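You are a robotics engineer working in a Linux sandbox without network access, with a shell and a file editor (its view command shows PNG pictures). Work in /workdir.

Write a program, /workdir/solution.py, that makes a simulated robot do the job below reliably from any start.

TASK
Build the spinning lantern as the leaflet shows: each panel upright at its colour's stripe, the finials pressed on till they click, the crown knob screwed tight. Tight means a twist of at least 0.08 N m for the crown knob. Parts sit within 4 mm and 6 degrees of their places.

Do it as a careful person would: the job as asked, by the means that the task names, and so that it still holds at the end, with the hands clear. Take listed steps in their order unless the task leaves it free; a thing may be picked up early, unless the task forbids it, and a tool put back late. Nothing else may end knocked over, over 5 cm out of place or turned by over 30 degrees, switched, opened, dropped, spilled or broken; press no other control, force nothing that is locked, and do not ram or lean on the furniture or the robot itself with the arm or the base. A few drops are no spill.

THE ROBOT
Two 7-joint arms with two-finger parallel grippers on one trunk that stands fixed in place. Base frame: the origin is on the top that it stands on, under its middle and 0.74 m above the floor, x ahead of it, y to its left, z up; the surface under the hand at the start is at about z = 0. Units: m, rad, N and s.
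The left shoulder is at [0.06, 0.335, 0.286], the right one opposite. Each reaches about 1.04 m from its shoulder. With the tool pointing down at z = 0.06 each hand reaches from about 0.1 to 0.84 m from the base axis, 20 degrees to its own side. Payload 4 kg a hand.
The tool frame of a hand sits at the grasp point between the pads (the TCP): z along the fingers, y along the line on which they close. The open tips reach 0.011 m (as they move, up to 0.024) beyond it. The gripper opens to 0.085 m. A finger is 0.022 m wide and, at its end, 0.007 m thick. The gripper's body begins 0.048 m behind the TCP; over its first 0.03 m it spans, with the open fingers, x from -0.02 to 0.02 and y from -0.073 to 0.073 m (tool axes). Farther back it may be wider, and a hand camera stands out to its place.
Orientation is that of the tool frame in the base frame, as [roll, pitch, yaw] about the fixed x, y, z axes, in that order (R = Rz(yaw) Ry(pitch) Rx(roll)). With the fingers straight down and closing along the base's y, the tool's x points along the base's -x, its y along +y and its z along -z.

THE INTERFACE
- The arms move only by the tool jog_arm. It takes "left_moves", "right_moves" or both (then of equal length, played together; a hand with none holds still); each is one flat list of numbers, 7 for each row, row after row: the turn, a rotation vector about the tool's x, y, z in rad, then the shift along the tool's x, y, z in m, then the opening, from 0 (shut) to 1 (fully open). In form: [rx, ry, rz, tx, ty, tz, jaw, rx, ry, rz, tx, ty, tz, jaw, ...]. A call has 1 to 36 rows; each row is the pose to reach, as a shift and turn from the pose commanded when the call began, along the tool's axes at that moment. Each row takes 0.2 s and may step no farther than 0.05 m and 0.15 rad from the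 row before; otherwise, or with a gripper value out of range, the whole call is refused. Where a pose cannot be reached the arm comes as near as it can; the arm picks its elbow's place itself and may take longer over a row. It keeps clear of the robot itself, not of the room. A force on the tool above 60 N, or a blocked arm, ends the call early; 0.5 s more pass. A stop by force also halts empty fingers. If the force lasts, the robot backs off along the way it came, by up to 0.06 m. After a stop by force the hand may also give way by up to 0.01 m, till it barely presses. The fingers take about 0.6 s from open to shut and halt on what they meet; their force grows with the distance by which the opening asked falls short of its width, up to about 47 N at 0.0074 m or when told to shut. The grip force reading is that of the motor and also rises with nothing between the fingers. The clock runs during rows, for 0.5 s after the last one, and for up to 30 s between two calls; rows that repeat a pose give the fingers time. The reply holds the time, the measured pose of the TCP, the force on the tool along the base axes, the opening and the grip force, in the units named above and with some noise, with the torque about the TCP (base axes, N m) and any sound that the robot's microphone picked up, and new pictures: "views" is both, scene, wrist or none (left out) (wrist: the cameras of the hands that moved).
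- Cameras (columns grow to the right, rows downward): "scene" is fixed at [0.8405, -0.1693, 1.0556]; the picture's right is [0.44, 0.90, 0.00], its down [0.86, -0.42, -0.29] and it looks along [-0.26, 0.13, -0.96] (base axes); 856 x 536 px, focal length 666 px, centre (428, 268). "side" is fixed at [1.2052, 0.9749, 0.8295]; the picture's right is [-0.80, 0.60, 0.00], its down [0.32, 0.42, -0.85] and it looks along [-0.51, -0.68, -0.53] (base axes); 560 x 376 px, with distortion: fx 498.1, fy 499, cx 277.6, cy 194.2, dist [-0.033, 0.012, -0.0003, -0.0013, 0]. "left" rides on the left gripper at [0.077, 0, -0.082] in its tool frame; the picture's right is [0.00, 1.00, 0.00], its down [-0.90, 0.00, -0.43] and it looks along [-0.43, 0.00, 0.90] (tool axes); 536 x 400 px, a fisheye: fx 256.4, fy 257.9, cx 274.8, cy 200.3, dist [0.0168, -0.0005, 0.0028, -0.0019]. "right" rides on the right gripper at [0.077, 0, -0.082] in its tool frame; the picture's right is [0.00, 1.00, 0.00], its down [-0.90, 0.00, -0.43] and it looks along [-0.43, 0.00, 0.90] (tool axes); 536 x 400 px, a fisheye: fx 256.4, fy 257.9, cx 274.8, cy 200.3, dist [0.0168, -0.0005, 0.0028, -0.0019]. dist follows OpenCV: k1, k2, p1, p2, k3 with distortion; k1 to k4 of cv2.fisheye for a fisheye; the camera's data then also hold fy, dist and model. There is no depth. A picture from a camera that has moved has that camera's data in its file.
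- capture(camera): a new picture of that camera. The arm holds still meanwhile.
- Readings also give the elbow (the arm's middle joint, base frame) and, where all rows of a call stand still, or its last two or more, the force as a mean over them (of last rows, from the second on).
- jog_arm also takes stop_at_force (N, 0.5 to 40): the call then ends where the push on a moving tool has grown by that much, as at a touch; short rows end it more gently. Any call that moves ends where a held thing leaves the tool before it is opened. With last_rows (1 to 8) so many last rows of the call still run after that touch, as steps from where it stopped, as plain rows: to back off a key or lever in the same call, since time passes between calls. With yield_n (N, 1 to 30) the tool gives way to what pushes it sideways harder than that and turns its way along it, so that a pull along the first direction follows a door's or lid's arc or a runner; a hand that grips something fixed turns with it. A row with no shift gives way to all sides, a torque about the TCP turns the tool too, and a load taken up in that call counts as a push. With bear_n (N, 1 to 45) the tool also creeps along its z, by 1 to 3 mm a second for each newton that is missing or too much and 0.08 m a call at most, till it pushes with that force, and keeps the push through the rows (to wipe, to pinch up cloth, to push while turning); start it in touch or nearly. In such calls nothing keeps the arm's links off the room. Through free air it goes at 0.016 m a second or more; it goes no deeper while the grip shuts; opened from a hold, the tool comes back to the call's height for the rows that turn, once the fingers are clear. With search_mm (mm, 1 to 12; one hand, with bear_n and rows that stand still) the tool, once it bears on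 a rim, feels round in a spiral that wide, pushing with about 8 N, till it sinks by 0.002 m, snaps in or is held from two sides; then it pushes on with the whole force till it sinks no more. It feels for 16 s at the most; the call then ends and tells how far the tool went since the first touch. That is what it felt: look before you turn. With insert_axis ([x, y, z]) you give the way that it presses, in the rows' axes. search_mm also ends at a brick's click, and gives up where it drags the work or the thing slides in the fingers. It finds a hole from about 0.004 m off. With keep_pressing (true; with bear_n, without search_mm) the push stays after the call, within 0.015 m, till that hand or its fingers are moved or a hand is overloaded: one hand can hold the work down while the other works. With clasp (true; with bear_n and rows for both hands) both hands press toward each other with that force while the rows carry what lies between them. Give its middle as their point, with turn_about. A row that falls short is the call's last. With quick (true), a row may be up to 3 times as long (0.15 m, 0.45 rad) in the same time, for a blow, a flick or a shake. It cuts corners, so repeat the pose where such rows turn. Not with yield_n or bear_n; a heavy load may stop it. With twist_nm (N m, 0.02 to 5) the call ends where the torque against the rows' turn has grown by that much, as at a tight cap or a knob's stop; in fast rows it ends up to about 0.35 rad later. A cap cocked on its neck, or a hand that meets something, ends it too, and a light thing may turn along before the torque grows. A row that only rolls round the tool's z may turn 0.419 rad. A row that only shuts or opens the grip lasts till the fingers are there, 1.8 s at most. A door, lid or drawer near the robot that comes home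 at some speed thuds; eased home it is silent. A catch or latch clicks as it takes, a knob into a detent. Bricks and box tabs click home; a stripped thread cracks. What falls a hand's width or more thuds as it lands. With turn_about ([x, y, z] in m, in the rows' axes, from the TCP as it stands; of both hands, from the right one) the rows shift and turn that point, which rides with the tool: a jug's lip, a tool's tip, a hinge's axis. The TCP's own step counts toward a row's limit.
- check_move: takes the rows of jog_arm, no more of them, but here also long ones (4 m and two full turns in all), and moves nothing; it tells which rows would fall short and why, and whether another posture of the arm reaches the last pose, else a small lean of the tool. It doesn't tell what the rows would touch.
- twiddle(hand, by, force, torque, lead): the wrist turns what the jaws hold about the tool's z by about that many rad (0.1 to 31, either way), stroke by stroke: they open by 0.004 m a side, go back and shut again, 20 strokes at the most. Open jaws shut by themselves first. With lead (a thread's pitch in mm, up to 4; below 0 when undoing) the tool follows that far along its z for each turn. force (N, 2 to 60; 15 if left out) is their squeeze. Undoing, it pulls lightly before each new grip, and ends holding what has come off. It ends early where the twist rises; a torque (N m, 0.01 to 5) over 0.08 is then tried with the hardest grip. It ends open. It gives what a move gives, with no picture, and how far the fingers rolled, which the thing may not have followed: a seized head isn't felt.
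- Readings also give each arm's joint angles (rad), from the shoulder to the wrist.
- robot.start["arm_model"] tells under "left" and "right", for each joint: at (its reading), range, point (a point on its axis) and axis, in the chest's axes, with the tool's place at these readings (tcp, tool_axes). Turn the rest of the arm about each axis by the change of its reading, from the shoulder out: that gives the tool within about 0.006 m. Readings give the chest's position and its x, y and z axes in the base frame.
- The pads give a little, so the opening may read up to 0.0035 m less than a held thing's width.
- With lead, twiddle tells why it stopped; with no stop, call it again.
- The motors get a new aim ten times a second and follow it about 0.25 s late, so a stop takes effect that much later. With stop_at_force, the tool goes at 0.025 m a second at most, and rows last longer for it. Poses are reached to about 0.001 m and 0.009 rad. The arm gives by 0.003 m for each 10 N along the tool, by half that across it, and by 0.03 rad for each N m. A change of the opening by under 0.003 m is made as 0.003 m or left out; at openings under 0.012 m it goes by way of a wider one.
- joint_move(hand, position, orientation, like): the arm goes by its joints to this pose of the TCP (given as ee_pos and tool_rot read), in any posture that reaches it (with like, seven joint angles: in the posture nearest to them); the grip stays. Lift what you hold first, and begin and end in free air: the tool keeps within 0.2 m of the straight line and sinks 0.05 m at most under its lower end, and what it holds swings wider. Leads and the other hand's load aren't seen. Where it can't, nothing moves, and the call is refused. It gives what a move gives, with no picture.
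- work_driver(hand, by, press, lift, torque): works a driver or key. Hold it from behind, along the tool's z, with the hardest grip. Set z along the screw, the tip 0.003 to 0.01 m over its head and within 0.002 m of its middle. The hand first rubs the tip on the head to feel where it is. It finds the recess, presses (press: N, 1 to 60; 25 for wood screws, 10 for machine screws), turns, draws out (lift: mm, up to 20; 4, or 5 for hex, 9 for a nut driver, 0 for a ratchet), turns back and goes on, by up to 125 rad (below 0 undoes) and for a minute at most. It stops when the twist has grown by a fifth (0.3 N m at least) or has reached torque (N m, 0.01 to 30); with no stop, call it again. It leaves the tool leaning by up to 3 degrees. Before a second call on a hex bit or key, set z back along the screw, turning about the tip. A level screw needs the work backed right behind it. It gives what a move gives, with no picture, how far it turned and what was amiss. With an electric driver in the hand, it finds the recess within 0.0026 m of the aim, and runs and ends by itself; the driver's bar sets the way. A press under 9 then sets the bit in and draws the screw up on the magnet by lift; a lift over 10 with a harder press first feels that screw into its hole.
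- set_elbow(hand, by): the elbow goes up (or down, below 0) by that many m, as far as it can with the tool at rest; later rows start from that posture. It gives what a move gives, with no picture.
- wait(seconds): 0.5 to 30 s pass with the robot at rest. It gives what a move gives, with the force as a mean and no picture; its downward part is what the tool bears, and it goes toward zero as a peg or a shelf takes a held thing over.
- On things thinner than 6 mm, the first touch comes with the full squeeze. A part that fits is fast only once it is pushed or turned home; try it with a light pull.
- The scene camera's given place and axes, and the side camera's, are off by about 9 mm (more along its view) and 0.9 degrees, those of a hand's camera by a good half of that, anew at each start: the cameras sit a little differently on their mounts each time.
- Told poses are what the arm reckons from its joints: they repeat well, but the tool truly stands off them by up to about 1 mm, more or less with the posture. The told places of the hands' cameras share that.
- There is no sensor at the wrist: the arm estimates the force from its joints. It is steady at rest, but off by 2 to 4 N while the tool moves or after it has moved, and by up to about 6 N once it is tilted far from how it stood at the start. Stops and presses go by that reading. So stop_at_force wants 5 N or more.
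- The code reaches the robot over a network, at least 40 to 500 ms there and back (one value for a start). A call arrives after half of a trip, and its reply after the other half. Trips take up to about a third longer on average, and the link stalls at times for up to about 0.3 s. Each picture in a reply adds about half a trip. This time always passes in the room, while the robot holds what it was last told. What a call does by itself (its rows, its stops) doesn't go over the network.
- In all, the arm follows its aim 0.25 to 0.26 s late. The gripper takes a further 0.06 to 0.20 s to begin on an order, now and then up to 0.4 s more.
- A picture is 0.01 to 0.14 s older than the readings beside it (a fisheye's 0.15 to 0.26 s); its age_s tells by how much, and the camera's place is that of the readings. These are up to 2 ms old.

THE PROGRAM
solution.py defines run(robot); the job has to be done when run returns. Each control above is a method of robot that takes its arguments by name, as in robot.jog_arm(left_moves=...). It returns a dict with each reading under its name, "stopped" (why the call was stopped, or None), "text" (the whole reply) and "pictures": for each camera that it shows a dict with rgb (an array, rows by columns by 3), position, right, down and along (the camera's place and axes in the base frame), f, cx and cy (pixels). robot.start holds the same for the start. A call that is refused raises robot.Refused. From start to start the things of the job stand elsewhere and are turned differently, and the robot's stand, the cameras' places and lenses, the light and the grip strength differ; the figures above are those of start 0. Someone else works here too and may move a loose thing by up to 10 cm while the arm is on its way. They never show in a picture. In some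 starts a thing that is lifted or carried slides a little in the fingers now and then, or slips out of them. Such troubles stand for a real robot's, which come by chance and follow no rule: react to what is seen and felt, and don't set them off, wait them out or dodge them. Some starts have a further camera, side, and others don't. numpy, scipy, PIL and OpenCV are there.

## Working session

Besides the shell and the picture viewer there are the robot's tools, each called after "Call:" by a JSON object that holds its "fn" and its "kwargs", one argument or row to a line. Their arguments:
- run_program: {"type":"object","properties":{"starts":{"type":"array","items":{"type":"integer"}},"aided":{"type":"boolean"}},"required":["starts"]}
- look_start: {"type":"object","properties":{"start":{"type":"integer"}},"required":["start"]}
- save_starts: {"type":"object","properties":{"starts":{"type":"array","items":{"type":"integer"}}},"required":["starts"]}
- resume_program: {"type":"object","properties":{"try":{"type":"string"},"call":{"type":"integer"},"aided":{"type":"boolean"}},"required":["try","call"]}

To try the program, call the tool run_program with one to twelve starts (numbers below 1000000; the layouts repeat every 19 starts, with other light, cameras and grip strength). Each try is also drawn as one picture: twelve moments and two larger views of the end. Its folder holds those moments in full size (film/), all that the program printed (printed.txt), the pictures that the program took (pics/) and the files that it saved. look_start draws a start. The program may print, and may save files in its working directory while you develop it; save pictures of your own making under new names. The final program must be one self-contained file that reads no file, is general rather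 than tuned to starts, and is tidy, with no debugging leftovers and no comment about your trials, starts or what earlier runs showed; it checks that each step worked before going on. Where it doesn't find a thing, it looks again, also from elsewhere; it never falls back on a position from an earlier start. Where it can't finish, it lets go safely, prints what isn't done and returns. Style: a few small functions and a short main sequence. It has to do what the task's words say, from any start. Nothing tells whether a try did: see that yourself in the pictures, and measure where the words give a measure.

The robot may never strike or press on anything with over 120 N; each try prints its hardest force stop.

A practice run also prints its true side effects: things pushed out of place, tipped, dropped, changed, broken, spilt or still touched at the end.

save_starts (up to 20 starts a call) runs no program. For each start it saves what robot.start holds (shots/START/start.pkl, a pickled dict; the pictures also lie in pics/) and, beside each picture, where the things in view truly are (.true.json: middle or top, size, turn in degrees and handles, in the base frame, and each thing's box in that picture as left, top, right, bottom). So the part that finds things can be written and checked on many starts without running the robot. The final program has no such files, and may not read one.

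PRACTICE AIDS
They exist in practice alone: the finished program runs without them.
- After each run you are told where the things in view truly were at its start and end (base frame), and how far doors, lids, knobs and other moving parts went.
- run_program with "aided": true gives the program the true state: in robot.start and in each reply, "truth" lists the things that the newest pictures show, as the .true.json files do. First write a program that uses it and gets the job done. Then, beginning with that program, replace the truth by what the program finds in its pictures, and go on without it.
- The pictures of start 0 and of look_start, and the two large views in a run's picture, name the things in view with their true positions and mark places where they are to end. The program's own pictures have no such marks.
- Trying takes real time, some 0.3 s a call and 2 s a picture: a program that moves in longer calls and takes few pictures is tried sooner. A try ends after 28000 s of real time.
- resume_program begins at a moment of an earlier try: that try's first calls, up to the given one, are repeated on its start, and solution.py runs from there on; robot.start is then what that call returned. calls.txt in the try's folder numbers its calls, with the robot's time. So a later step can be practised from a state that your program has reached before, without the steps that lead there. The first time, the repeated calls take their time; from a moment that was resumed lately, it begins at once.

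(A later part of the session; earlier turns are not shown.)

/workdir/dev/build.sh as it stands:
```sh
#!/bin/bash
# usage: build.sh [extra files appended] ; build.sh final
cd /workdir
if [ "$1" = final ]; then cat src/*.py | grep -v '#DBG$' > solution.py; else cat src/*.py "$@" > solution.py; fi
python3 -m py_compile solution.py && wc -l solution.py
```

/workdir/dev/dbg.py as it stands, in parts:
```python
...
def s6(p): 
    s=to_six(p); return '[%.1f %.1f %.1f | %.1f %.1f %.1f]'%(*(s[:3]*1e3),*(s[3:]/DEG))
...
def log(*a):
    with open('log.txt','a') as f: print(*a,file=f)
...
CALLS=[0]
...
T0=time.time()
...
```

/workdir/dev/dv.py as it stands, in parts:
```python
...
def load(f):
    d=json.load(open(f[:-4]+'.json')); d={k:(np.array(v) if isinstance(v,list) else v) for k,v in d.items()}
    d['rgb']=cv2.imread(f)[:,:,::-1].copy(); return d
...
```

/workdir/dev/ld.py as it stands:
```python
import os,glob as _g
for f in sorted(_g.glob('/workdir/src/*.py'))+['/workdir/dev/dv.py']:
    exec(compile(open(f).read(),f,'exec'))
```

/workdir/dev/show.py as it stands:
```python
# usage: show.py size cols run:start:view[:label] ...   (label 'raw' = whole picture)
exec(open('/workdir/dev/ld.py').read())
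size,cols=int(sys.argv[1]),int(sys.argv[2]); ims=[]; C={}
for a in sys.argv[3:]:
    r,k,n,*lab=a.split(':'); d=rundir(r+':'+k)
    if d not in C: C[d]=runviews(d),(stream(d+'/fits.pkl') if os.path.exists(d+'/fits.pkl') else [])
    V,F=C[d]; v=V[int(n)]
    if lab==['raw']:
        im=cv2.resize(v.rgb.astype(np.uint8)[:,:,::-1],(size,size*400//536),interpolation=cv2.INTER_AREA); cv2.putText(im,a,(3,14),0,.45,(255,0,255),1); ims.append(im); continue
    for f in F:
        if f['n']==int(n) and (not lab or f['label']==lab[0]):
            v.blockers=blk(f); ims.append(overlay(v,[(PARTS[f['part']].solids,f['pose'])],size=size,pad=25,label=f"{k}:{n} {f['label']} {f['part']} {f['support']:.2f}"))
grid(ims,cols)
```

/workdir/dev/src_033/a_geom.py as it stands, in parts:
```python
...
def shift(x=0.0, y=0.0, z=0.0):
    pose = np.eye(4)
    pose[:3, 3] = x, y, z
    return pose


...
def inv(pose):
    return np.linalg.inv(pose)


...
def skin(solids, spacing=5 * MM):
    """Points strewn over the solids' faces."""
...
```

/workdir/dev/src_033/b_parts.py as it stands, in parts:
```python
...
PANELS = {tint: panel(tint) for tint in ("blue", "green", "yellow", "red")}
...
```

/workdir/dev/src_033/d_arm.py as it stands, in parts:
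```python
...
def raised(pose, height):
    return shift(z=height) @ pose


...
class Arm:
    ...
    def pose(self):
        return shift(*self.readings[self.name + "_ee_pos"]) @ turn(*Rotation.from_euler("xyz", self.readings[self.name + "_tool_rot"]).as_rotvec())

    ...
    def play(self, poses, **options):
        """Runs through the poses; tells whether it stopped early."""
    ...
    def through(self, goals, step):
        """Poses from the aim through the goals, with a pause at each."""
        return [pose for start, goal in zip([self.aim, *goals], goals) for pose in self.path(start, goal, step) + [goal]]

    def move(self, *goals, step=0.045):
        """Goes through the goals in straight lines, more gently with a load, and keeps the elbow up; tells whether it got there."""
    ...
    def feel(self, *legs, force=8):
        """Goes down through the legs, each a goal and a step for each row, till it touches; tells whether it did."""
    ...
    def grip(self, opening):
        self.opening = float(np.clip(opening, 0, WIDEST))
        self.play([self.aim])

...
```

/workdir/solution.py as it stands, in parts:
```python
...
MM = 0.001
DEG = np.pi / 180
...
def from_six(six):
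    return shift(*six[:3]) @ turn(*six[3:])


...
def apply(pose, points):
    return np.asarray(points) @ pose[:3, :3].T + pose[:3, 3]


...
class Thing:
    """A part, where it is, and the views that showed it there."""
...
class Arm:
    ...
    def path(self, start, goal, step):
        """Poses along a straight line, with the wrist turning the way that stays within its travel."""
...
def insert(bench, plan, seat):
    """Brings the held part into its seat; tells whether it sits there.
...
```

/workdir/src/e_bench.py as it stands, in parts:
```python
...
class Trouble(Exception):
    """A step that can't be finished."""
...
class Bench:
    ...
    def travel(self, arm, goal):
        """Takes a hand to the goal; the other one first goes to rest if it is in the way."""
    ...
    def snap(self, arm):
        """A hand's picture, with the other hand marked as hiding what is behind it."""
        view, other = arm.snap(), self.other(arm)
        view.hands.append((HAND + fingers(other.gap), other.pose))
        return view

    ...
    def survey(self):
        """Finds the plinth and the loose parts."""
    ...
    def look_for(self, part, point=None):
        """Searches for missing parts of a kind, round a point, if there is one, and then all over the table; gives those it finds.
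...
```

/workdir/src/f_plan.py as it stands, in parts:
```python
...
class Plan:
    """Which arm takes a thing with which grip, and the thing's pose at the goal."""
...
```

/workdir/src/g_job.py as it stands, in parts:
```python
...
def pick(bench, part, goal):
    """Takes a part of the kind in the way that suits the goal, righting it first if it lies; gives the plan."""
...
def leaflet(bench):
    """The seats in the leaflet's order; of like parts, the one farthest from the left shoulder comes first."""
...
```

```bash
cd /workdir && python3 dev/show.py 536 3 34:90:66:sight 34:72:64:sight 34:105:92:sight && ls runs/034_start90 runs/034_start90/film; grep -E "DROP|found|PICK|SALV|MOUNT|FAIL|HANDOVER|STEP (9|1)" runs/034_start105/log.txt | tail -22 | cut -c1-220
```

```text
runs/034_start90:
calls.txt
film
film.png
fits.pkl
log.txt
pics
printed.txt
solution.py
state00.pkz
state01.pkz
state02.pkz
state03.pkz
state04.pkz
state05.pkz
state06.pkz
state07.pkz
state08.pkz
views0.pkl
views1.pkl

runs/034_start90/film:
00_0s.png
01_22s.png
02_45s.png
03_62s.png
04_87s.png
05_138s.png
06_176s.png
07_220s.png
08_275s.png
09_325s.png
10_403s.png
11_519s.png
PICK post left cost 0.04 grip [0.0 -0.0 110.4 | -180.0 0.0 0.0] open 30 own 0.0 hold [0.0 -0.0 110.4 | -180.0 0.0 0.0] at [504.0 266.9 10.0 | 0.2 0.1 3.0] goal [505.1 45.4 10.0 | 0.0 0.0 7.8]
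PICK post left cost 0.16 grip [0.0 -0.0 110.4 | -180.0 0.0 0.0] open 30 own 0.0 hold [0.0 -0.0 110.4 | -180.0 0.0 0.0] at [659.7 275.0 10.0 | 0.2 0.2 3.0] goal [489.7 154.1 9.9 | 0.0 -0.0 7.9]
STEP 9 blue panel call 224 wall 769
PICK blue panel right cost 1.71 grip [-0.0 -15.4 94.7 | 116.4 116.4 -20.5] open 15 own 0.9 hold [-0.0 -15.4 94.7 | 116.4 116.4 -20.5] at [477.0 -224.4 8.0 | 0.1 -2.0 -0.1] goal [544.4 161.9 26.0 | -0.0 -0.0 98.0]
DROP blue panel [517.3 36.8 192.2 | 0.1 -0.5 65.5]
found blue panel [461.5 1.0 40.3 | -97.1 39.4 -91.0] 0
PICK blue panel right cost 5.30 grip [13.8 -0.0 97.9 | 92.8 -92.8 -50.4] open 37 own 1.6 hold [-0.0 -0.0 115.4 | -127.3 127.3 0.0] at [461.5 1.0 39.5 | -97.1 39.4 -91.0] goal False
HANDOVER to left cost 9.26 grip [0.0 48.4 52.5 | 69.3 69.3 -69.3] hand [520.8 108.5 267.5 | -37.6 -39.1 -85.3]
HANDOVER to right cost 1.75 grip [-0.0 -15.4 94.7 | 116.4 116.4 -20.5] hand [519.8 49.6 267.3 | 19.2 19.8 -88.3]
SALVAGED blue panel
DROP blue panel [473.1 -53.2 119.6 | 27.8 8.7 34.9]
found blue panel [436.3 -24.0 7.2 | -72.8 -53.7 -100.0] 0
STEP 9 blue panel call 306 cpu 123 wall 1204
PICK blue panel right cost 4.45 grip [13.8 41.9 52.5 | 25.9 -87.3 25.9] open 37 own 2.3 hold [-0.0 59.4 52.5 | 69.3 -69.3 69.3] at [436.3 -24.0 7.4 | -72.8 -53.7 -100.0] goal False
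HANDOVER to left cost 0.51 grip [-0.0 -18.1 87.0 | 122.0 -122.0 10.7] hand [519.8 200.9 196.3 | -40.0 -40.5 -83.2]
MOUNTED blue panel
STEP 10 green panel call 342 wall 1450
PICK green panel right cost 2.13 grip [-0.0 -15.4 94.7 | 116.4 116.4 -20.5] open 15 own 0.9 hold [-0.0 -15.4 94.7 | 116.4 116.4 -20.5] at [534.5 -224.3 8.0 | 0.1 -1.7 -0.1] goal [605.3 127.6 25.8 | 0.0 0.0 175.7]
DROP green panel [492.0 -189.5 86.7 | 18.9 -1.5 -7.8]
found green panel [490.9 -205.8 41.4 | 149.2 0.3 -100.0] 0
PICK green panel right cost 4.33 grip [-13.8 0.0 7.1 | -44.4 44.4 -81.8] open 37 own 3.0 hold [0.0 0.0 -10.4 | 0.0 -0.0 -90.0] at [490.9 -205.8 41.5 | 149.2 0.3 -100.0] goal False
    plan=pick(bench,part,goal); log('SALVAGED',part.name)
```

View /tmp/a.png

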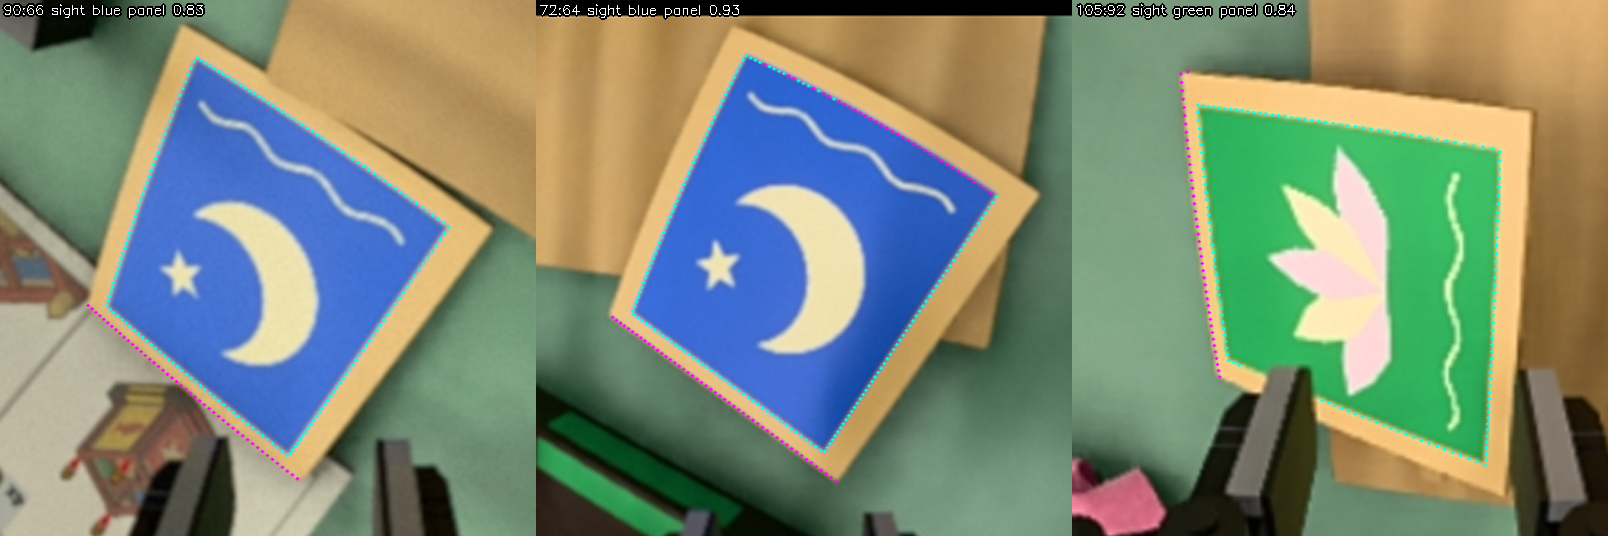

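```bash
cd /workdir && cat dev/ld.py | head -40; cat src/b_parts.py; cat > /tmp/q1.py <<'E'
import sys; sys.path.insert(0,'/workdir')
import numpy as np
from solution import *
for p in ([469.9,-137.3,-0.3,-115.1,6.0,132.9],[472.4,-185.4,10.2,-49.8,79.7,50.1],[492.8,-206.2,40.9,-148.2,-1.1,101.9]):
    P=from_six(np.r_[np.array(p[:3])*MM,np.array(p[3:])*DEG]); t=Thing(PANELS['blue'],P) if 'blue' in PANELS else Thing(list(PANELS.values())[0],P)
    print(t.middle*1e3, P[:3,0], np.degrees(np.arctan2(P[1,2],P[0,2])), apply(P,[(0,y,z) for y in(-.049,.049) for z in (0,.105)])*1e3)
E
python3 /tmp/q1.py
```

```text
import os,glob as _g
for f in sorted(_g.glob('/workdir/src/*.py'))+['/workdir/dev/dv.py']:
    exec(compile(open(f).read(),f,'exec'))


# ---------------------------------------------------------------- the parts (sizes in mm, origin under the middle)

class Part:
    """A kind of part.

    slices are the heights at which it is searched for and period the turn after which it looks the same (0 if it is round).
    It is gripped across width, with the finger tips at the height tips and told to close by squeeze more than that.
    rack is the height at which it waits in a rack, if it does, cover what hides it there, and lean how far it may be tilted where it waits.
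    fallen are the solids to look for once it has tumbled.
    """

    def __init__(self, name, solids, slices, width=0, tips=0, squeeze=6, period=0, rack=None, cover=(), lean=1, fallen=None):
        self.name, self.solids, self.slices = name, solids, np.array(slices) * MM
        self.width, self.tips, self.squeeze, self.period, self.lean = width * MM, tips * MM, squeeze * MM, period * DEG, lean
        self.racked, self.level, self.cover = rack is not None, (5 if rack is None else rack) * MM, list(cover)
        self.bulk = Solid(np.vstack([solid.points for solid in solids]), None)
        self.size, self.tint = np.ptp(self.bulk.points, axis=0), next(solid.tint for solid in solids if solid.tint)
        self.flat, self.fallen, self.skin = self.size[0] < 5 * MM, fallen or solids, skin(solids)


QUARTERS = [turn(z=k * np.pi / 2) for k in range(4)]
STRIPES = dict(zip(("yellow", "green", "blue", "red"), QUARTERS))
CORNERS = [(55, 55), (-55, 55), (-55, -55), (55, -55)]


def panel(tint):
    faces = [block(tint, (1.5, 1.55), (-40.5, 40.5), (7, 99), side) for side in QUARTERS[::2]]
    solids = faces + [block(None, (-1.5, 1.5), (-49, 49), (0, 104.95)), block(tint, (-1.5, 1.5), (-49, 49), (104.95, 105))]
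    cover = [block(None, (1.5, 2.2), (-40.5, 40.5), (0, 24), side) for side in QUARTERS[::2]]
    fallen = faces + [block("steel", (-1.5, 1.5), (-49, 49), (0, 105))]
    return Part(tint + " panel", solids, [30, 85, 95, 104.98], width=3, tips=61, period=180, rack=8, cover=cover, lean=2, fallen=fallen)


PLINTH = Part("plinth", [block(None, (-78, 78), (-78, 78), (0, 25.9))] + [block(tint, (61, 75), (-42, 42), (25.9, 26), side) for tint, side in STRIPES.items()],
              [25.95], period=360, rack=0, lean=0.01)
LIGHT = Part("tea light", [disc("white", 15, 0, 21.5), lathe("gold", (2, 21.5), (3.3, 26), (0.5, 34))], [8, 20], width=30, tips=10, squeeze=4, lean=12)
SPINDLE = Part("spindle", [disc("steel", 5, 0, 59), disc("white", 8, 59, 62), lathe("steel", (2.5, 62), (2.5, 115), (1, 119))],
               [61], width=5, tips=68, rack=8, lean=2)
DRUM = Part("drum", [disc("white", 28.2, 0, 39.9), disc("dark", 26, 39.9, 39.95), disc("bright", 6.8, 39.95, 40), disc("dark", 3, 40, 40.05)],
            [20, 39.92], width=56, tips=8, squeeze=4, lean=5)
VANE = Part("vane wheel", [disc("gold", 35.4, 0, 6.7), disc(None, 8, 0, 20.5), disc("dark", 2.9, 20.5, 20.55)], [4], width=16, tips=10, lean=3)
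POST = Part("post", [block(None, (-5, 5), (-5, 5), (0, 16)), block("red", (-9, 9), (-9, 9), (16, 126.4)), lathe("gold", (3.4, 126.4), (3.4, 138.9), (1.8, 142.5))],
            [30, 75, 120, 135], width=18, tips=86, period=90, rack=10)
PANELS = {tint: panel(tint) for tint in ("blue", "green", "yellow", "red")}
ROOF = Part("roof frame", [disc("red", 12, 0, 20), disc("gold", 3, 20, 30)] + [disc("red", 11.5, 0, 6, at=corner) for corner in CORNERS]
            + [block("red", x, y, (0, 6), side) for side in QUARTERS for x, y in (((49.2, 60.8), (-55, 55)), ((0, 55), (-3.5, 3.5)))],
            [4], width=24, tips=9, period=90, lean=4)
FINIAL = Part("finial", [lathe("gold", (8, 0), (8, 13.8), (0.7, 22))], [7], width=16, tips=3)
KNOB = Part("crown knob", [disc("gold", 13, 0, 15), lathe("gold", (7, 15), (10.2, 25.7), (0.7, 37.3))], [10], width=26, tips=3)
KIT = {POST: 4, ROOF: 1, DRUM: 1, VANE: 1, **dict.fromkeys(PANELS.values(), 1), LIGHT: 2, SPINDLE: 1, KNOB: 1, FINIAL: 4}

# The hand without its fingers, in the tool frame.
HAND = [block(None, (-31, 31), (-43, 43), (-100, -63)), disc(None, 39, -150, -90), disc(None, 48, -360, -150),
        block(None, (-62, -30), (-22, 22), (-118, -68)), block(None, (30, 96), (-18, 18), (-112, -76)), block(None, (30, 92), (-46, 46), (-200, -135))]


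def finger_reach(gap):
    """How far the finger tips stand beyond the TCP; they swing forward as they close."""
    return 57.15 * MM * np.sqrt(1 - ((gap / 2 - 5 * MM) / (57.15 * MM)) ** 2) - 32.6 * MM


def fingers(gap):
    """Both fingers with their links, in the tool frame."""
    tip, pad = finger_reach(gap) / MM, gap / 2 / MM
    sections = ([(11, pad, pad + 7, tip), (11, pad, pad + 12, tip - 9), (11, pad, pad + 13, tip - 38)],
                [(14, pad + 1, pad + 22, tip - 35), (19.5, pad + 1, pad + 30, tip - 50), (19.5, 7, 63 + 0.25 * pad, -75)])
    return [Solid(apply(side, np.array([(x, y, z) for half, *ys, z in section for x in (-half, half) for y in ys]) * MM), None)
            for side in QUARTERS[::2] for section in sections]
[ 423.3628 -132.6663    6.4366] [-0.1424  0.0092 -0.9898] 174.31384007337374 [[ 474.7206  -88.5383   -0.5386]
 [ 371.3046  -78.2412   14.4315]
 [ 465.0794 -186.0617   -0.0614]
 [ 361.6634 -175.7647   14.9088]]
[ 492.9583 -142.8569   10.2068] [-0.0032  0.0017 -1.    ] 64.20858960877392 [[ 516.5185 -206.7195   10.0198]
 [ 562.2036 -112.1792   10.0348]
 [ 428.2815 -164.0805   10.3802]
 [ 473.9666  -69.5401   10.3953]]
[ 448.6823 -206.4294   23.9843] [ 0.3579  0.0115 -0.9337] -179.70211309036085 [[ 492.3761 -157.2038   41.3413]
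 [ 394.3368 -157.7135    3.7508]
 [ 493.2239 -255.1962   40.4587]
 [ 395.1847 -255.7059    2.8682]]
```

```bash
cd /workdir && cat > dev/x_fast.py <<'E'
# harness: after the survey, lets panels fall again and again and picks them up; pictures during scoops
LIMIT=900
def reach_in(arm, clear, hand, grip):
    scoop = len(grip.path) > 1
    arm.feel((clear, 5 * MM), (raised(hand, -3 * MM * scoop), 5 * MM))
    log('REACH scoop' if scoop else 'REACH wedge', '%.1f' % ((arm.pose-hand)[2,3]*1e3))
    if arm.pose[2, 3] - hand[2, 3] > 2.5 * MM:
        return False
    if scoop:
        steps=[arm.pose @ inv(grip.pose) @ step for step in grip.path[1:]]
        arm.snap()
        mid=steps[1].copy(); mid[:3,3]=.7*steps[0][:3,3]+.3*steps[1][:3,3]
        for part in ([steps[0]],[mid],[steps[1]],steps[2:4],steps[4:]):
            if arm.play(arm.through(part, 8 * MM), stop_at_force=15): break
            arm.snap()
    return True
def regrip(bench,arm,goal): return Plan(0,arm,arm.held,None,goal)
def drop(bench,arm,rng):
    part=arm.load.part
    spot=np.r_[rng.uniform(.47,.66),bench.board[1,3]+rng.uniform(.1,.22),0]
    held=arm.held; low=held.skin[:,2].min()
    goal=shift(*(spot-held.middle)[:2],.06-low)@arm.aim
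    bench.travel(arm,goal)
    log('DROP',part.name,s6(arm.held.pose)); arm.load=None; arm.grip(.04); arm.move(raised(arm.aim,.03))
    bench.look_for(part,arm.pose[:3,3])
def build(bench):
    bench.survey(); bench.seats=leaflet(bench); rng=np.random.default_rng(int(abs(bench.plinth.pose[0,3])*1e7)); t0=time.time()
    for i in range(9,13):
        seat=bench.seats[i]; part=seat.part; goal=bench.plinth.pose@seat.pose; log('STEP',i,part.name,'call',CALLS[0],'wall %.0f'%(time.time()-T0))
        try:
            plan=pick(bench,part,goal)
            while time.time()-t0<LIMIT:
                drop(bench,plan.arm,rng); bench.blocked=[]
                plan=pick(bench,part,goal); log('SALVAGED',part.name)
        except (Trouble,Slip) as t:
            log('FAILED',part.name,repr(t)); print('failed',part.name)
            for a in bench.arms:
                if a.load: a.load=None; a.grip(.04)
        if time.time()-t0>LIMIT: break
    for a in bench.arms:
        if a.load: a.load=None; a.grip(.04)
_grab=grab
def grab(bench,plan):
    if time.time()-T0>LIMIT+900: raise Trouble('time')
    return _grab(bench,plan)
E
dev/build.sh dev/dbg.py dev/x_fast.py
```

```text
1968 solution.py
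```

Call:
{"fn": "run_program", "kwargs": {
  "starts": [72,90,94]
}}

```text
start 72: the program ran to its end; ended at 894 s after 385 calls; force stops 0; side effects: none; picture: runs/035_start72/film.png
truly, at the start (base frame, m): lantern plinth middle [0.57, 0.019, 0.013], turned 165.0 degrees; battery tea light middle [0.695, -0.384, 0.015], turned 20.0 degrees; battery tea light middle [0.67, -0.186, 0.019], turned 22.0 degrees; lantern spindle middle [0.552, 0.168, 0.068], turned 88.0 degrees; picture drum middle [0.594, -0.136, 0.028], turned -138.0 degrees; vane wheel middle [0.495, -0.141, 0.018], turned 162.0 degrees; grooved post middle [0.656, 0.164, 0.082], turned 88.0 degrees; grooved post middle [0.604, 0.166, 0.082], turned 88.0 degrees; grooved post middle [0.5, 0.169, 0.082], turned 88.0 degrees; grooved post middle [0.448, 0.171, 0.082], turned 88.0 degrees; red lantern panel middle [0.642, -0.325, 0.061], turned 87.0 degrees; yellow lantern panel middle [0.584, -0.322, 0.061], turned 87.0 degrees; green lantern panel middle [0.526, -0.319, 0.061], turned 87.0 degrees; blue lantern panel middle [0.468, -0.316, 0.061], turned 87.0 degrees; roof frame middle [0.51, 0.364, 0.023], turned 70.0 degrees; corner finial middle [0.659, 0.224, 0.019], turned 88.0 degrees
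truly, at the end (base frame, m): lantern plinth middle [0.57, 0.019, 0.013], turned 165.0 degrees; battery tea light middle [0.709, -0.384, 0.015], turned 8.0 degrees; battery tea light middle [0.683, -0.179, 0.019], turned 21.0 degrees; lantern spindle middle [0.552, 0.168, 0.068], turned 88.0 degrees; picture drum middle [0.609, -0.132, 0.028], turned -139.0 degrees; vane wheel middle [0.526, -0.108, 0.01], turned -143.0 degrees; grooved post middle [0.656, 0.164, 0.082], turned 88.0 degrees; grooved post middle [0.604, 0.166, 0.082], turned 88.0 degrees; grooved post middle [0.5, 0.169, 0.082], turned 88.0 degrees; grooved post middle [0.448, 0.171, 0.082], turned 88.0 degrees; red lantern panel middle [0.659, -0.318, 0.061], turned 87.0 degrees; yellow lantern panel middle [0.601, -0.315, 0.061], turned 87.0 degrees; green lantern panel middle [0.543, -0.313, 0.061], turned 87.0 degrees; blue lantern panel middle [0.412, -0.132, 0.007], turned 34.0 degrees; roof frame middle [0.51, 0.364, 0.023], turned 70.0 degrees; corner finial middle [0.659, 0.224, 0.019], turned 88.0 degrees

start 90: the program ran to its end; ended at 708 s after 268 calls; force stops 0; side effects: none; picture: runs/035_start90/film.png
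truly, at the start (base frame, m): lantern plinth middle [0.546, 0.014, 0.013], turned -7.0 degrees; battery tea light middle [0.693, -0.232, 0.019], turned -177.0 degrees; battery tea light middle [0.703, -0.17, 0.019], turned 43.0 degrees; lantern spindle middle [0.557, 0.168, 0.068], turned 88.0 degrees; picture drum middle [0.612, -0.173, 0.028], turned -177.0 degrees; vane wheel middle [0.513, -0.144, 0.018], turned -165.0 degrees; grooved post middle [0.661, 0.165, 0.082], turned 88.0 degrees; grooved post middle [0.609, 0.166, 0.082], turned 88.0 degrees; grooved post middle [0.505, 0.169, 0.082], turned 88.0 degrees; grooved post middle [0.453, 0.171, 0.082], turned 88.0 degrees; red lantern panel middle [0.683, -0.32, 0.061], turned 89.0 degrees; yellow lantern panel middle [0.625, -0.319, 0.061], turned 89.0 degrees; green lantern panel middle [0.567, -0.318, 0.061], turned 89.0 degrees; blue lantern panel middle [0.509, -0.316, 0.061], turned 89.0 degrees; roof frame middle [0.48, 0.359, 0.023], turned -144.0 degrees; corner finial middle [0.664, 0.225, 0.019], turned 88.0 degrees
truly, at the end (base frame, m): lantern plinth middle [0.546, 0.014, 0.013], turned -7.0 degrees; battery tea light middle [0.708, -0.237, 0.019], turned -178.0 degrees; battery tea light middle [0.718, -0.175, 0.019], turned 42.0 degrees; lantern spindle middle [0.557, 0.168, 0.068], turned 88.0 degrees; picture drum middle [0.625, -0.178, 0.028], turned -178.0 degrees; vane wheel middle [0.53, -0.145, 0.018], turned -166.0 degrees; grooved post middle [0.661, 0.165, 0.082], turned 88.0 degrees; grooved post middle [0.609, 0.166, 0.082], turned 88.0 degrees; grooved post middle [0.505, 0.169, 0.082], turned 88.0 degrees; grooved post middle [0.453, 0.171, 0.082], turned 88.0 degrees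; red lantern panel middle [0.698, -0.325, 0.06], turned 87.0 degrees; yellow lantern panel middle [0.64, -0.323, 0.06], turned 87.0 degrees; green lantern panel middle [0.583, -0.32, 0.06], turned 87.0 degrees; blue lantern panel middle [0.697, -0.021, 0.002], turned -113.0 degrees; roof frame middle [0.48, 0.359, 0.023], turned -144.0 degrees; corner finial middle [0.664, 0.225, 0.019], turned 88.0 degrees
failed blue panel
Not done: the right arm's way is blocked

start 94: the program ran to its end; ended at 815 s after 362 calls; force stops 0; side effects: none; picture: runs/035_start94/film.png
truly, at the start (base frame, m): lantern plinth middle [0.493, 0.022, 0.013], turned 101.0 degrees; battery tea light middle [0.622, -0.217, 0.019], turned -172.0 degrees; battery tea light middle [0.559, -0.233, 0.019], turned 95.0 degrees; lantern spindle middle [0.565, 0.17, 0.068], turned 90.0 degrees; picture drum middle [0.649, -0.082, 0.02], turned -4.0 degrees; vane wheel middle [0.505, -0.148, 0.018], turned 44.0 degrees; grooved post middle [0.669, 0.17, 0.082], turned 90.0 degrees; grooved post middle [0.617, 0.17, 0.082], turned 90.0 degrees; grooved post middle [0.513, 0.17, 0.082], turned 90.0 degrees; grooved post middle [0.461, 0.17, 0.082], turned 90.0 degrees; red lantern panel middle [0.65, -0.325, 0.061], turned 90.0 degrees; yellow lantern panel middle [0.592, -0.325, 0.061], turned 90.0 degrees; green lantern panel middle [0.534, -0.325, 0.061], turned 90.0 degrees; blue lantern panel middle [0.476, -0.325, 0.061], turned 90.0 degrees; roof frame middle [0.466, 0.333, 0.023], turned 87.0 degrees; corner finial middle [0.67, 0.23, 0.019], turned 90.0 degrees
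truly, at the end (base frame, m): lantern plinth middle [0.493, 0.022, 0.013], turned 101.0 degrees; battery tea light middle [0.674, -0.257, 0.019], turned 146.0 degrees; battery tea light middle [0.572, -0.338, 0.019], turned 57.0 degrees; lantern spindle middle [0.565, 0.17, 0.068], turned 90.0 degrees; picture drum middle [0.652, -0.078, 0.02], turned -6.0 degrees; vane wheel middle [0.51, -0.152, 0.018], turned 36.0 degrees; grooved post middle [0.669, 0.17, 0.082], turned 90.0 degrees; grooved post middle [0.617, 0.17, 0.082], turned 90.0 degrees; grooved post middle [0.513, 0.17, 0.082], turned 90.0 degrees; grooved post middle [0.461, 0.17, 0.082], turned 90.0 degrees; red lantern panel middle [0.652, -0.346, 0.061], turned 87.0 degrees; yellow lantern panel middle [0.595, -0.343, 0.061], turned 87.0 degrees; green lantern panel middle [0.583, -0.164, 0.015], turned 99.0 degrees; blue lantern panel middle [0.627, -0.192, 0.01], turned 156.0 degrees; roof frame middle [0.466, 0.333, 0.023], turned 87.0 degrees; corner finial middle [0.67, 0.23, 0.019], turned 90.0 degrees
failed blue panel
```

```bash
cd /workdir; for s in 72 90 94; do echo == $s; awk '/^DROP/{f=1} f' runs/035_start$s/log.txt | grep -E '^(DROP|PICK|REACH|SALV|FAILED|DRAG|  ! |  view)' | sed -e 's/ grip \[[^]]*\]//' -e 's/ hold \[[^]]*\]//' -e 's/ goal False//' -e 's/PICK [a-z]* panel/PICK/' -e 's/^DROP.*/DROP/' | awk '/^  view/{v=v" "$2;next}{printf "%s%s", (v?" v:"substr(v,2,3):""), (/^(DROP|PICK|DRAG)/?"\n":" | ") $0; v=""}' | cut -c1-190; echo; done
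```

```text
== 72

DROP v:20 
PICK right cost 3.08 open 54 own 1.7 at [473.9 -113.7 15.1 | -59.2 63.5 66.7] v:23 | REACH wedge 0.0 | SALVAGED blue panel
DROP v:24 
PICK right cost 3.45 open 54 own 2.4 at [585.2 -213.8 31.4 | -7.5 -93.6 -47.4] v:27 | REACH wedge -0.2 | SALVAGED blue panel
DROP v:28 
PICK right cost 2.89 open 37 own 2.3 at [546.1 -86.4 34.7 | -7.7 -95.9 -43.4] v:31 | REACH wedge -0.2 |   ! grab failed |   ! not sighted or grabbed v:32 
PICK right cost 3.12 open 43 own 2.9 at [536.5 -99.9 26.5 | -11.7 -92.7 -39.1] v:35 | REACH scoop -2.9 v:36  |   ! grab failed |   ! not sighted or grabbed v:42 
PICK right cost 3.19 open 43 own 2.9 at [531.4 -109.3 23.7 | -106.0 16.7 96.5] v:45 | REACH scoop -3.6 v:46  |   ! grab failed |   ! not sighted or grabbed v:52 
PICK right cost 4.16 open 35 own 3.8 at [526.6 -115.4 22.6 | -15.7 -91.2 -38.6] v:55 | REACH scoop 3.1 |   ! grab failed |   ! not sighted or grabbed v:56 
PICK right cost 4.35 open 43 own 2.4 at [525.9 -115.8 25.0 | -20.8 -92.1 -34.8] v:59 | REACH scoop -3.0 v:60  |   ! grab failed |   ! not sighted or grabbed v:66 
PICK right cost 5.21 open 43 own 4.7 at [529.0 -122.1 22.0 | -18.1 -90.3 -41.0] v:69 | REACH scoop 3.9 |   ! grab failed |   ! not sighted or grabbed v:70 
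PICK right cost 5.33 open 43 own 4.7 at [528.8 -122.3 22.0 | -18.3 -90.7 -41.0] v:73 | REACH scoop 4.7 |   ! grab failed |   ! not sighted or grabbed v:74 
PICK right cost 5.47 open 35 own 5.0 at [528.4 -122.4 21.8 | -18.5 -90.6 -40.8] v:77 | REACH scoop -3.3 v:78  |   ! grab failed |   ! not sighted or grabbed v:84 
PICK right cost 5.76 open 54 own 2.4 at [525.0 -128.8 19.5 | -105.3 23.2 98.6] v:87 | REACH wedge 14.4 |   ! grab failed |   ! not sighted or grabbed v:88 
PICK right cost 6.06 open 43 own 4.7 at [511.5 -134.5 20.3 | -28.1 -95.5 -33.3] v:91 | REACH scoop 1.7 v:92  |   ! grab failed |   ! not sighted or grabbed v:98 
PICK right cost 4.36 open 43 own 2.9 at [503.8 -140.7 19.7 | -27.7 -95.0 -34.2] v:101 | REACH scoop 0.1 v:102 |   ! grab failed |   ! not sighted or grabbed v:108
PICK right cost 5.34 open 43 own 4.4 at [495.5 -143.7 17.8 | -27.7 -93.9 -34.5] v:111 | REACH scoop 0.0 v:112 |   ! grab failed |   ! not sighted or grabbed v:118
PICK right cost 3.72 open 43 own 2.7 at [488.2 -150.6 16.7 | -30.7 -92.7 -37.9] v:121 | REACH scoop -2.8 v:122 | SALVAGED blue panel

== 90

DROP v:20 
PICK right cost 3.70 open 54 own 2.4 at [484.5 -205.1 19.3 | 82.8 48.1 -59.9] v:23 | REACH wedge 0.1 | SALVAGED blue panel
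DROP v:24 
PICK right cost 22.08 open 54 own 2.1 at [649.0 0.2 1.5 | 18.3 88.6 -18.3] v:27 | REACH wedge 25.7 |   ! grab failed |   ! not sighted or grabbed v:28 
PICK right cost 22.38 open 54 own 2.4 at [648.9 0.1 1.5 | 114.4 -23.6 114.4] v:31 | REACH wedge 25.6 |   ! grab failed |   ! not sighted or grabbed v:32 
PICK right cost 22.38 open 54 own 2.4 at [648.8 -0.2 1.5 | 114.4 -23.6 114.4] v:35 | REACH wedge 25.6 |   ! grab failed |   ! not sighted or grabbed v:36 
PICK right cost 22.39 open 30 own 2.1 at [648.7 -0.2 1.5 | 114.5 -23.6 114.5] v:39 | REACH wedge 31.4 |   ! grab failed |   ! not sighted or grabbed v:40 
PICK right cost 22.41 open 22 own 1.2 at [648.9 -0.1 1.5 | 114.4 -23.7 114.4] v:43 | REACH wedge 71.6 |   ! grab failed |   ! not sighted or grabbed v:44 
PICK right cost 22.49 open 15 own 1.0 at [648.9 -0.0 1.5 | 114.4 -23.6 114.4] v:47 | REACH wedge 88.1 |   ! grab failed |   ! not sighted or grabbed v:48 
PICK right cost 22.51 open 43 own 3.0 at [647.9 -0.5 1.5 | 114.4 -23.7 114.4] v:51 | REACH scoop 8.4 |   ! grab failed |   ! not sighted or grabbed v:52 
PICK right cost 22.69 open 30 own 2.4 at [647.7 -0.5 1.5 | 18.3 88.6 -18.3] v:59 | REACH wedge 24.6 |   ! grab failed |   ! not sighted or grabbed v:60 
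PICK right cost 22.70 open 22 own 1.5 at [648.0 -0.5 1.5 | 114.4 -23.7 114.4] | FAILED blue panel Trouble("the right arm's way is blocked")

== 94

DROP v:20 
PICK right cost 3.95 open 43 own 3.6 at [530.4 -143.0 37.5 | 43.4 -98.6 33.1] v:23 | REACH scoop -3.2 v:24  |   ! grab failed |   ! not sighted or grabbed v:30 
PICK right cost 4.24 open 43 own 3.8 at [525.0 -148.4 35.7 | 113.3 49.5 -87.8] v:33 | REACH scoop -3.0 v:34  |   ! grab failed |   ! not sighted or grabbed v:40 
PICK right cost 4.46 open 30 own 3.1 at [520.5 -154.4 34.8 | 114.1 47.9 -89.7] v:43 | REACH wedge -1.1 | SALVAGED blue panel | FAILED blue panel Trouble("the right arm's way is blocked")
PICK right cost 0.17 open 15 own 0.0 at [536.6 -324.9 8.0 | 0.0 -1.7 0.2] goal [439.0 11.5 26.0 | 0.0 0.0 -169.3] v:44 | REACH wedge -0.8
DROP v:45 
PICK left cost 4.21 open 43 own 2.0 at [647.6 -160.7 19.2 | 2.7 -86.2 28.0] v:48 | REACH scoop -3.4 v:49  |   ! grab failed |   ! not sighted or grabbed v:55 
PICK right cost 3.76 open 43 own 3.1 at [654.4 -152.1 16.0 | 105.6 5.6 -111.7] v:58 | REACH scoop -3.0 v:59  |   ! grab failed |   ! not sighted or grabbed v:65 
PICK right cost 4.74 open 30 own 2.4 at [650.9 -140.8 17.8 | 106.8 14.1 -111.2] v:68 | REACH wedge 0.5 | SALVAGED green panel
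DROP v:69 
PICK right cost 3.88 open 43 own 2.7 at [617.8 -131.3 9.5 | 7.9 -84.2 8.8] v:72 | REACH scoop -3.1 v:73  |   ! grab failed |   ! not sighted or grabbed v:79 
PICK right cost 4.14 open 43 own 3.0 at [621.3 -138.4 9.5 | 8.6 -83.8 9.5] v:82 | REACH scoop -2.4 v:83  |   ! grab failed |   ! not sighted or grabbed v:89 
PICK left cost 5.15 open 29 own 2.2 at [622.9 -148.5 9.5 | 6.2 -84.3 6.8] v:92 | REACH scoop -1.3 v:93  |   ! grab failed |   ! not sighted or grabbed v:99 
PICK right cost 4.78 open 43 own 3.0 at [631.3 -149.8 9.7 | 5.4 -84.6 5.6] v:102 | REACH scoop -2.9 v:103 |   ! grab failed |   ! not sighted or grabbed v:109
PICK right cost 4.00 open 43 own 2.7 at [632.9 -154.2 10.1 | 7.5 -84.6 7.1] v:112 | REACH scoop -2.8 v:113 | SALVAGED green panel
```

```bash
cd /workdir && cat > /tmp/sw.py <<'E'
import sys,pickle,glob,numpy as np,cv2
def views(r,s):
    d={}
    for f in glob.glob('/workdir/runs/%03d_start%d/views*.pkl'%(r,s)):
        with open(f,'rb') as h:
            while True:
                try: v=pickle.load(h); d[v['n']]=v
                except EOFError: break
    return d
rows=[]
for a in sys.argv[1:]:
    r,s,n,k=map(int,a.split(':')); d=views(r,s); row=[]
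    for i in range(n,n+k):
        im=d[i]['rgb'][150:350,165:385][:,:,::-1]; im=cv2.resize(im,None,fx=1.45,fy=1.45,interpolation=cv2.INTER_CUBIC).copy()
        cv2.putText(im,'%d:%d'%(s,i),(2,14),0,.5,(255,255,255),1); row.append(im)
    rows.append(np.hstack(row))
cv2.imwrite('/tmp/a.png',np.vstack(rows))
E
python3 /tmp/sw.py 35:72:36:5 35:94:24:5 35:94:73:5 35:94:113:5
```

```text
(no output)
```

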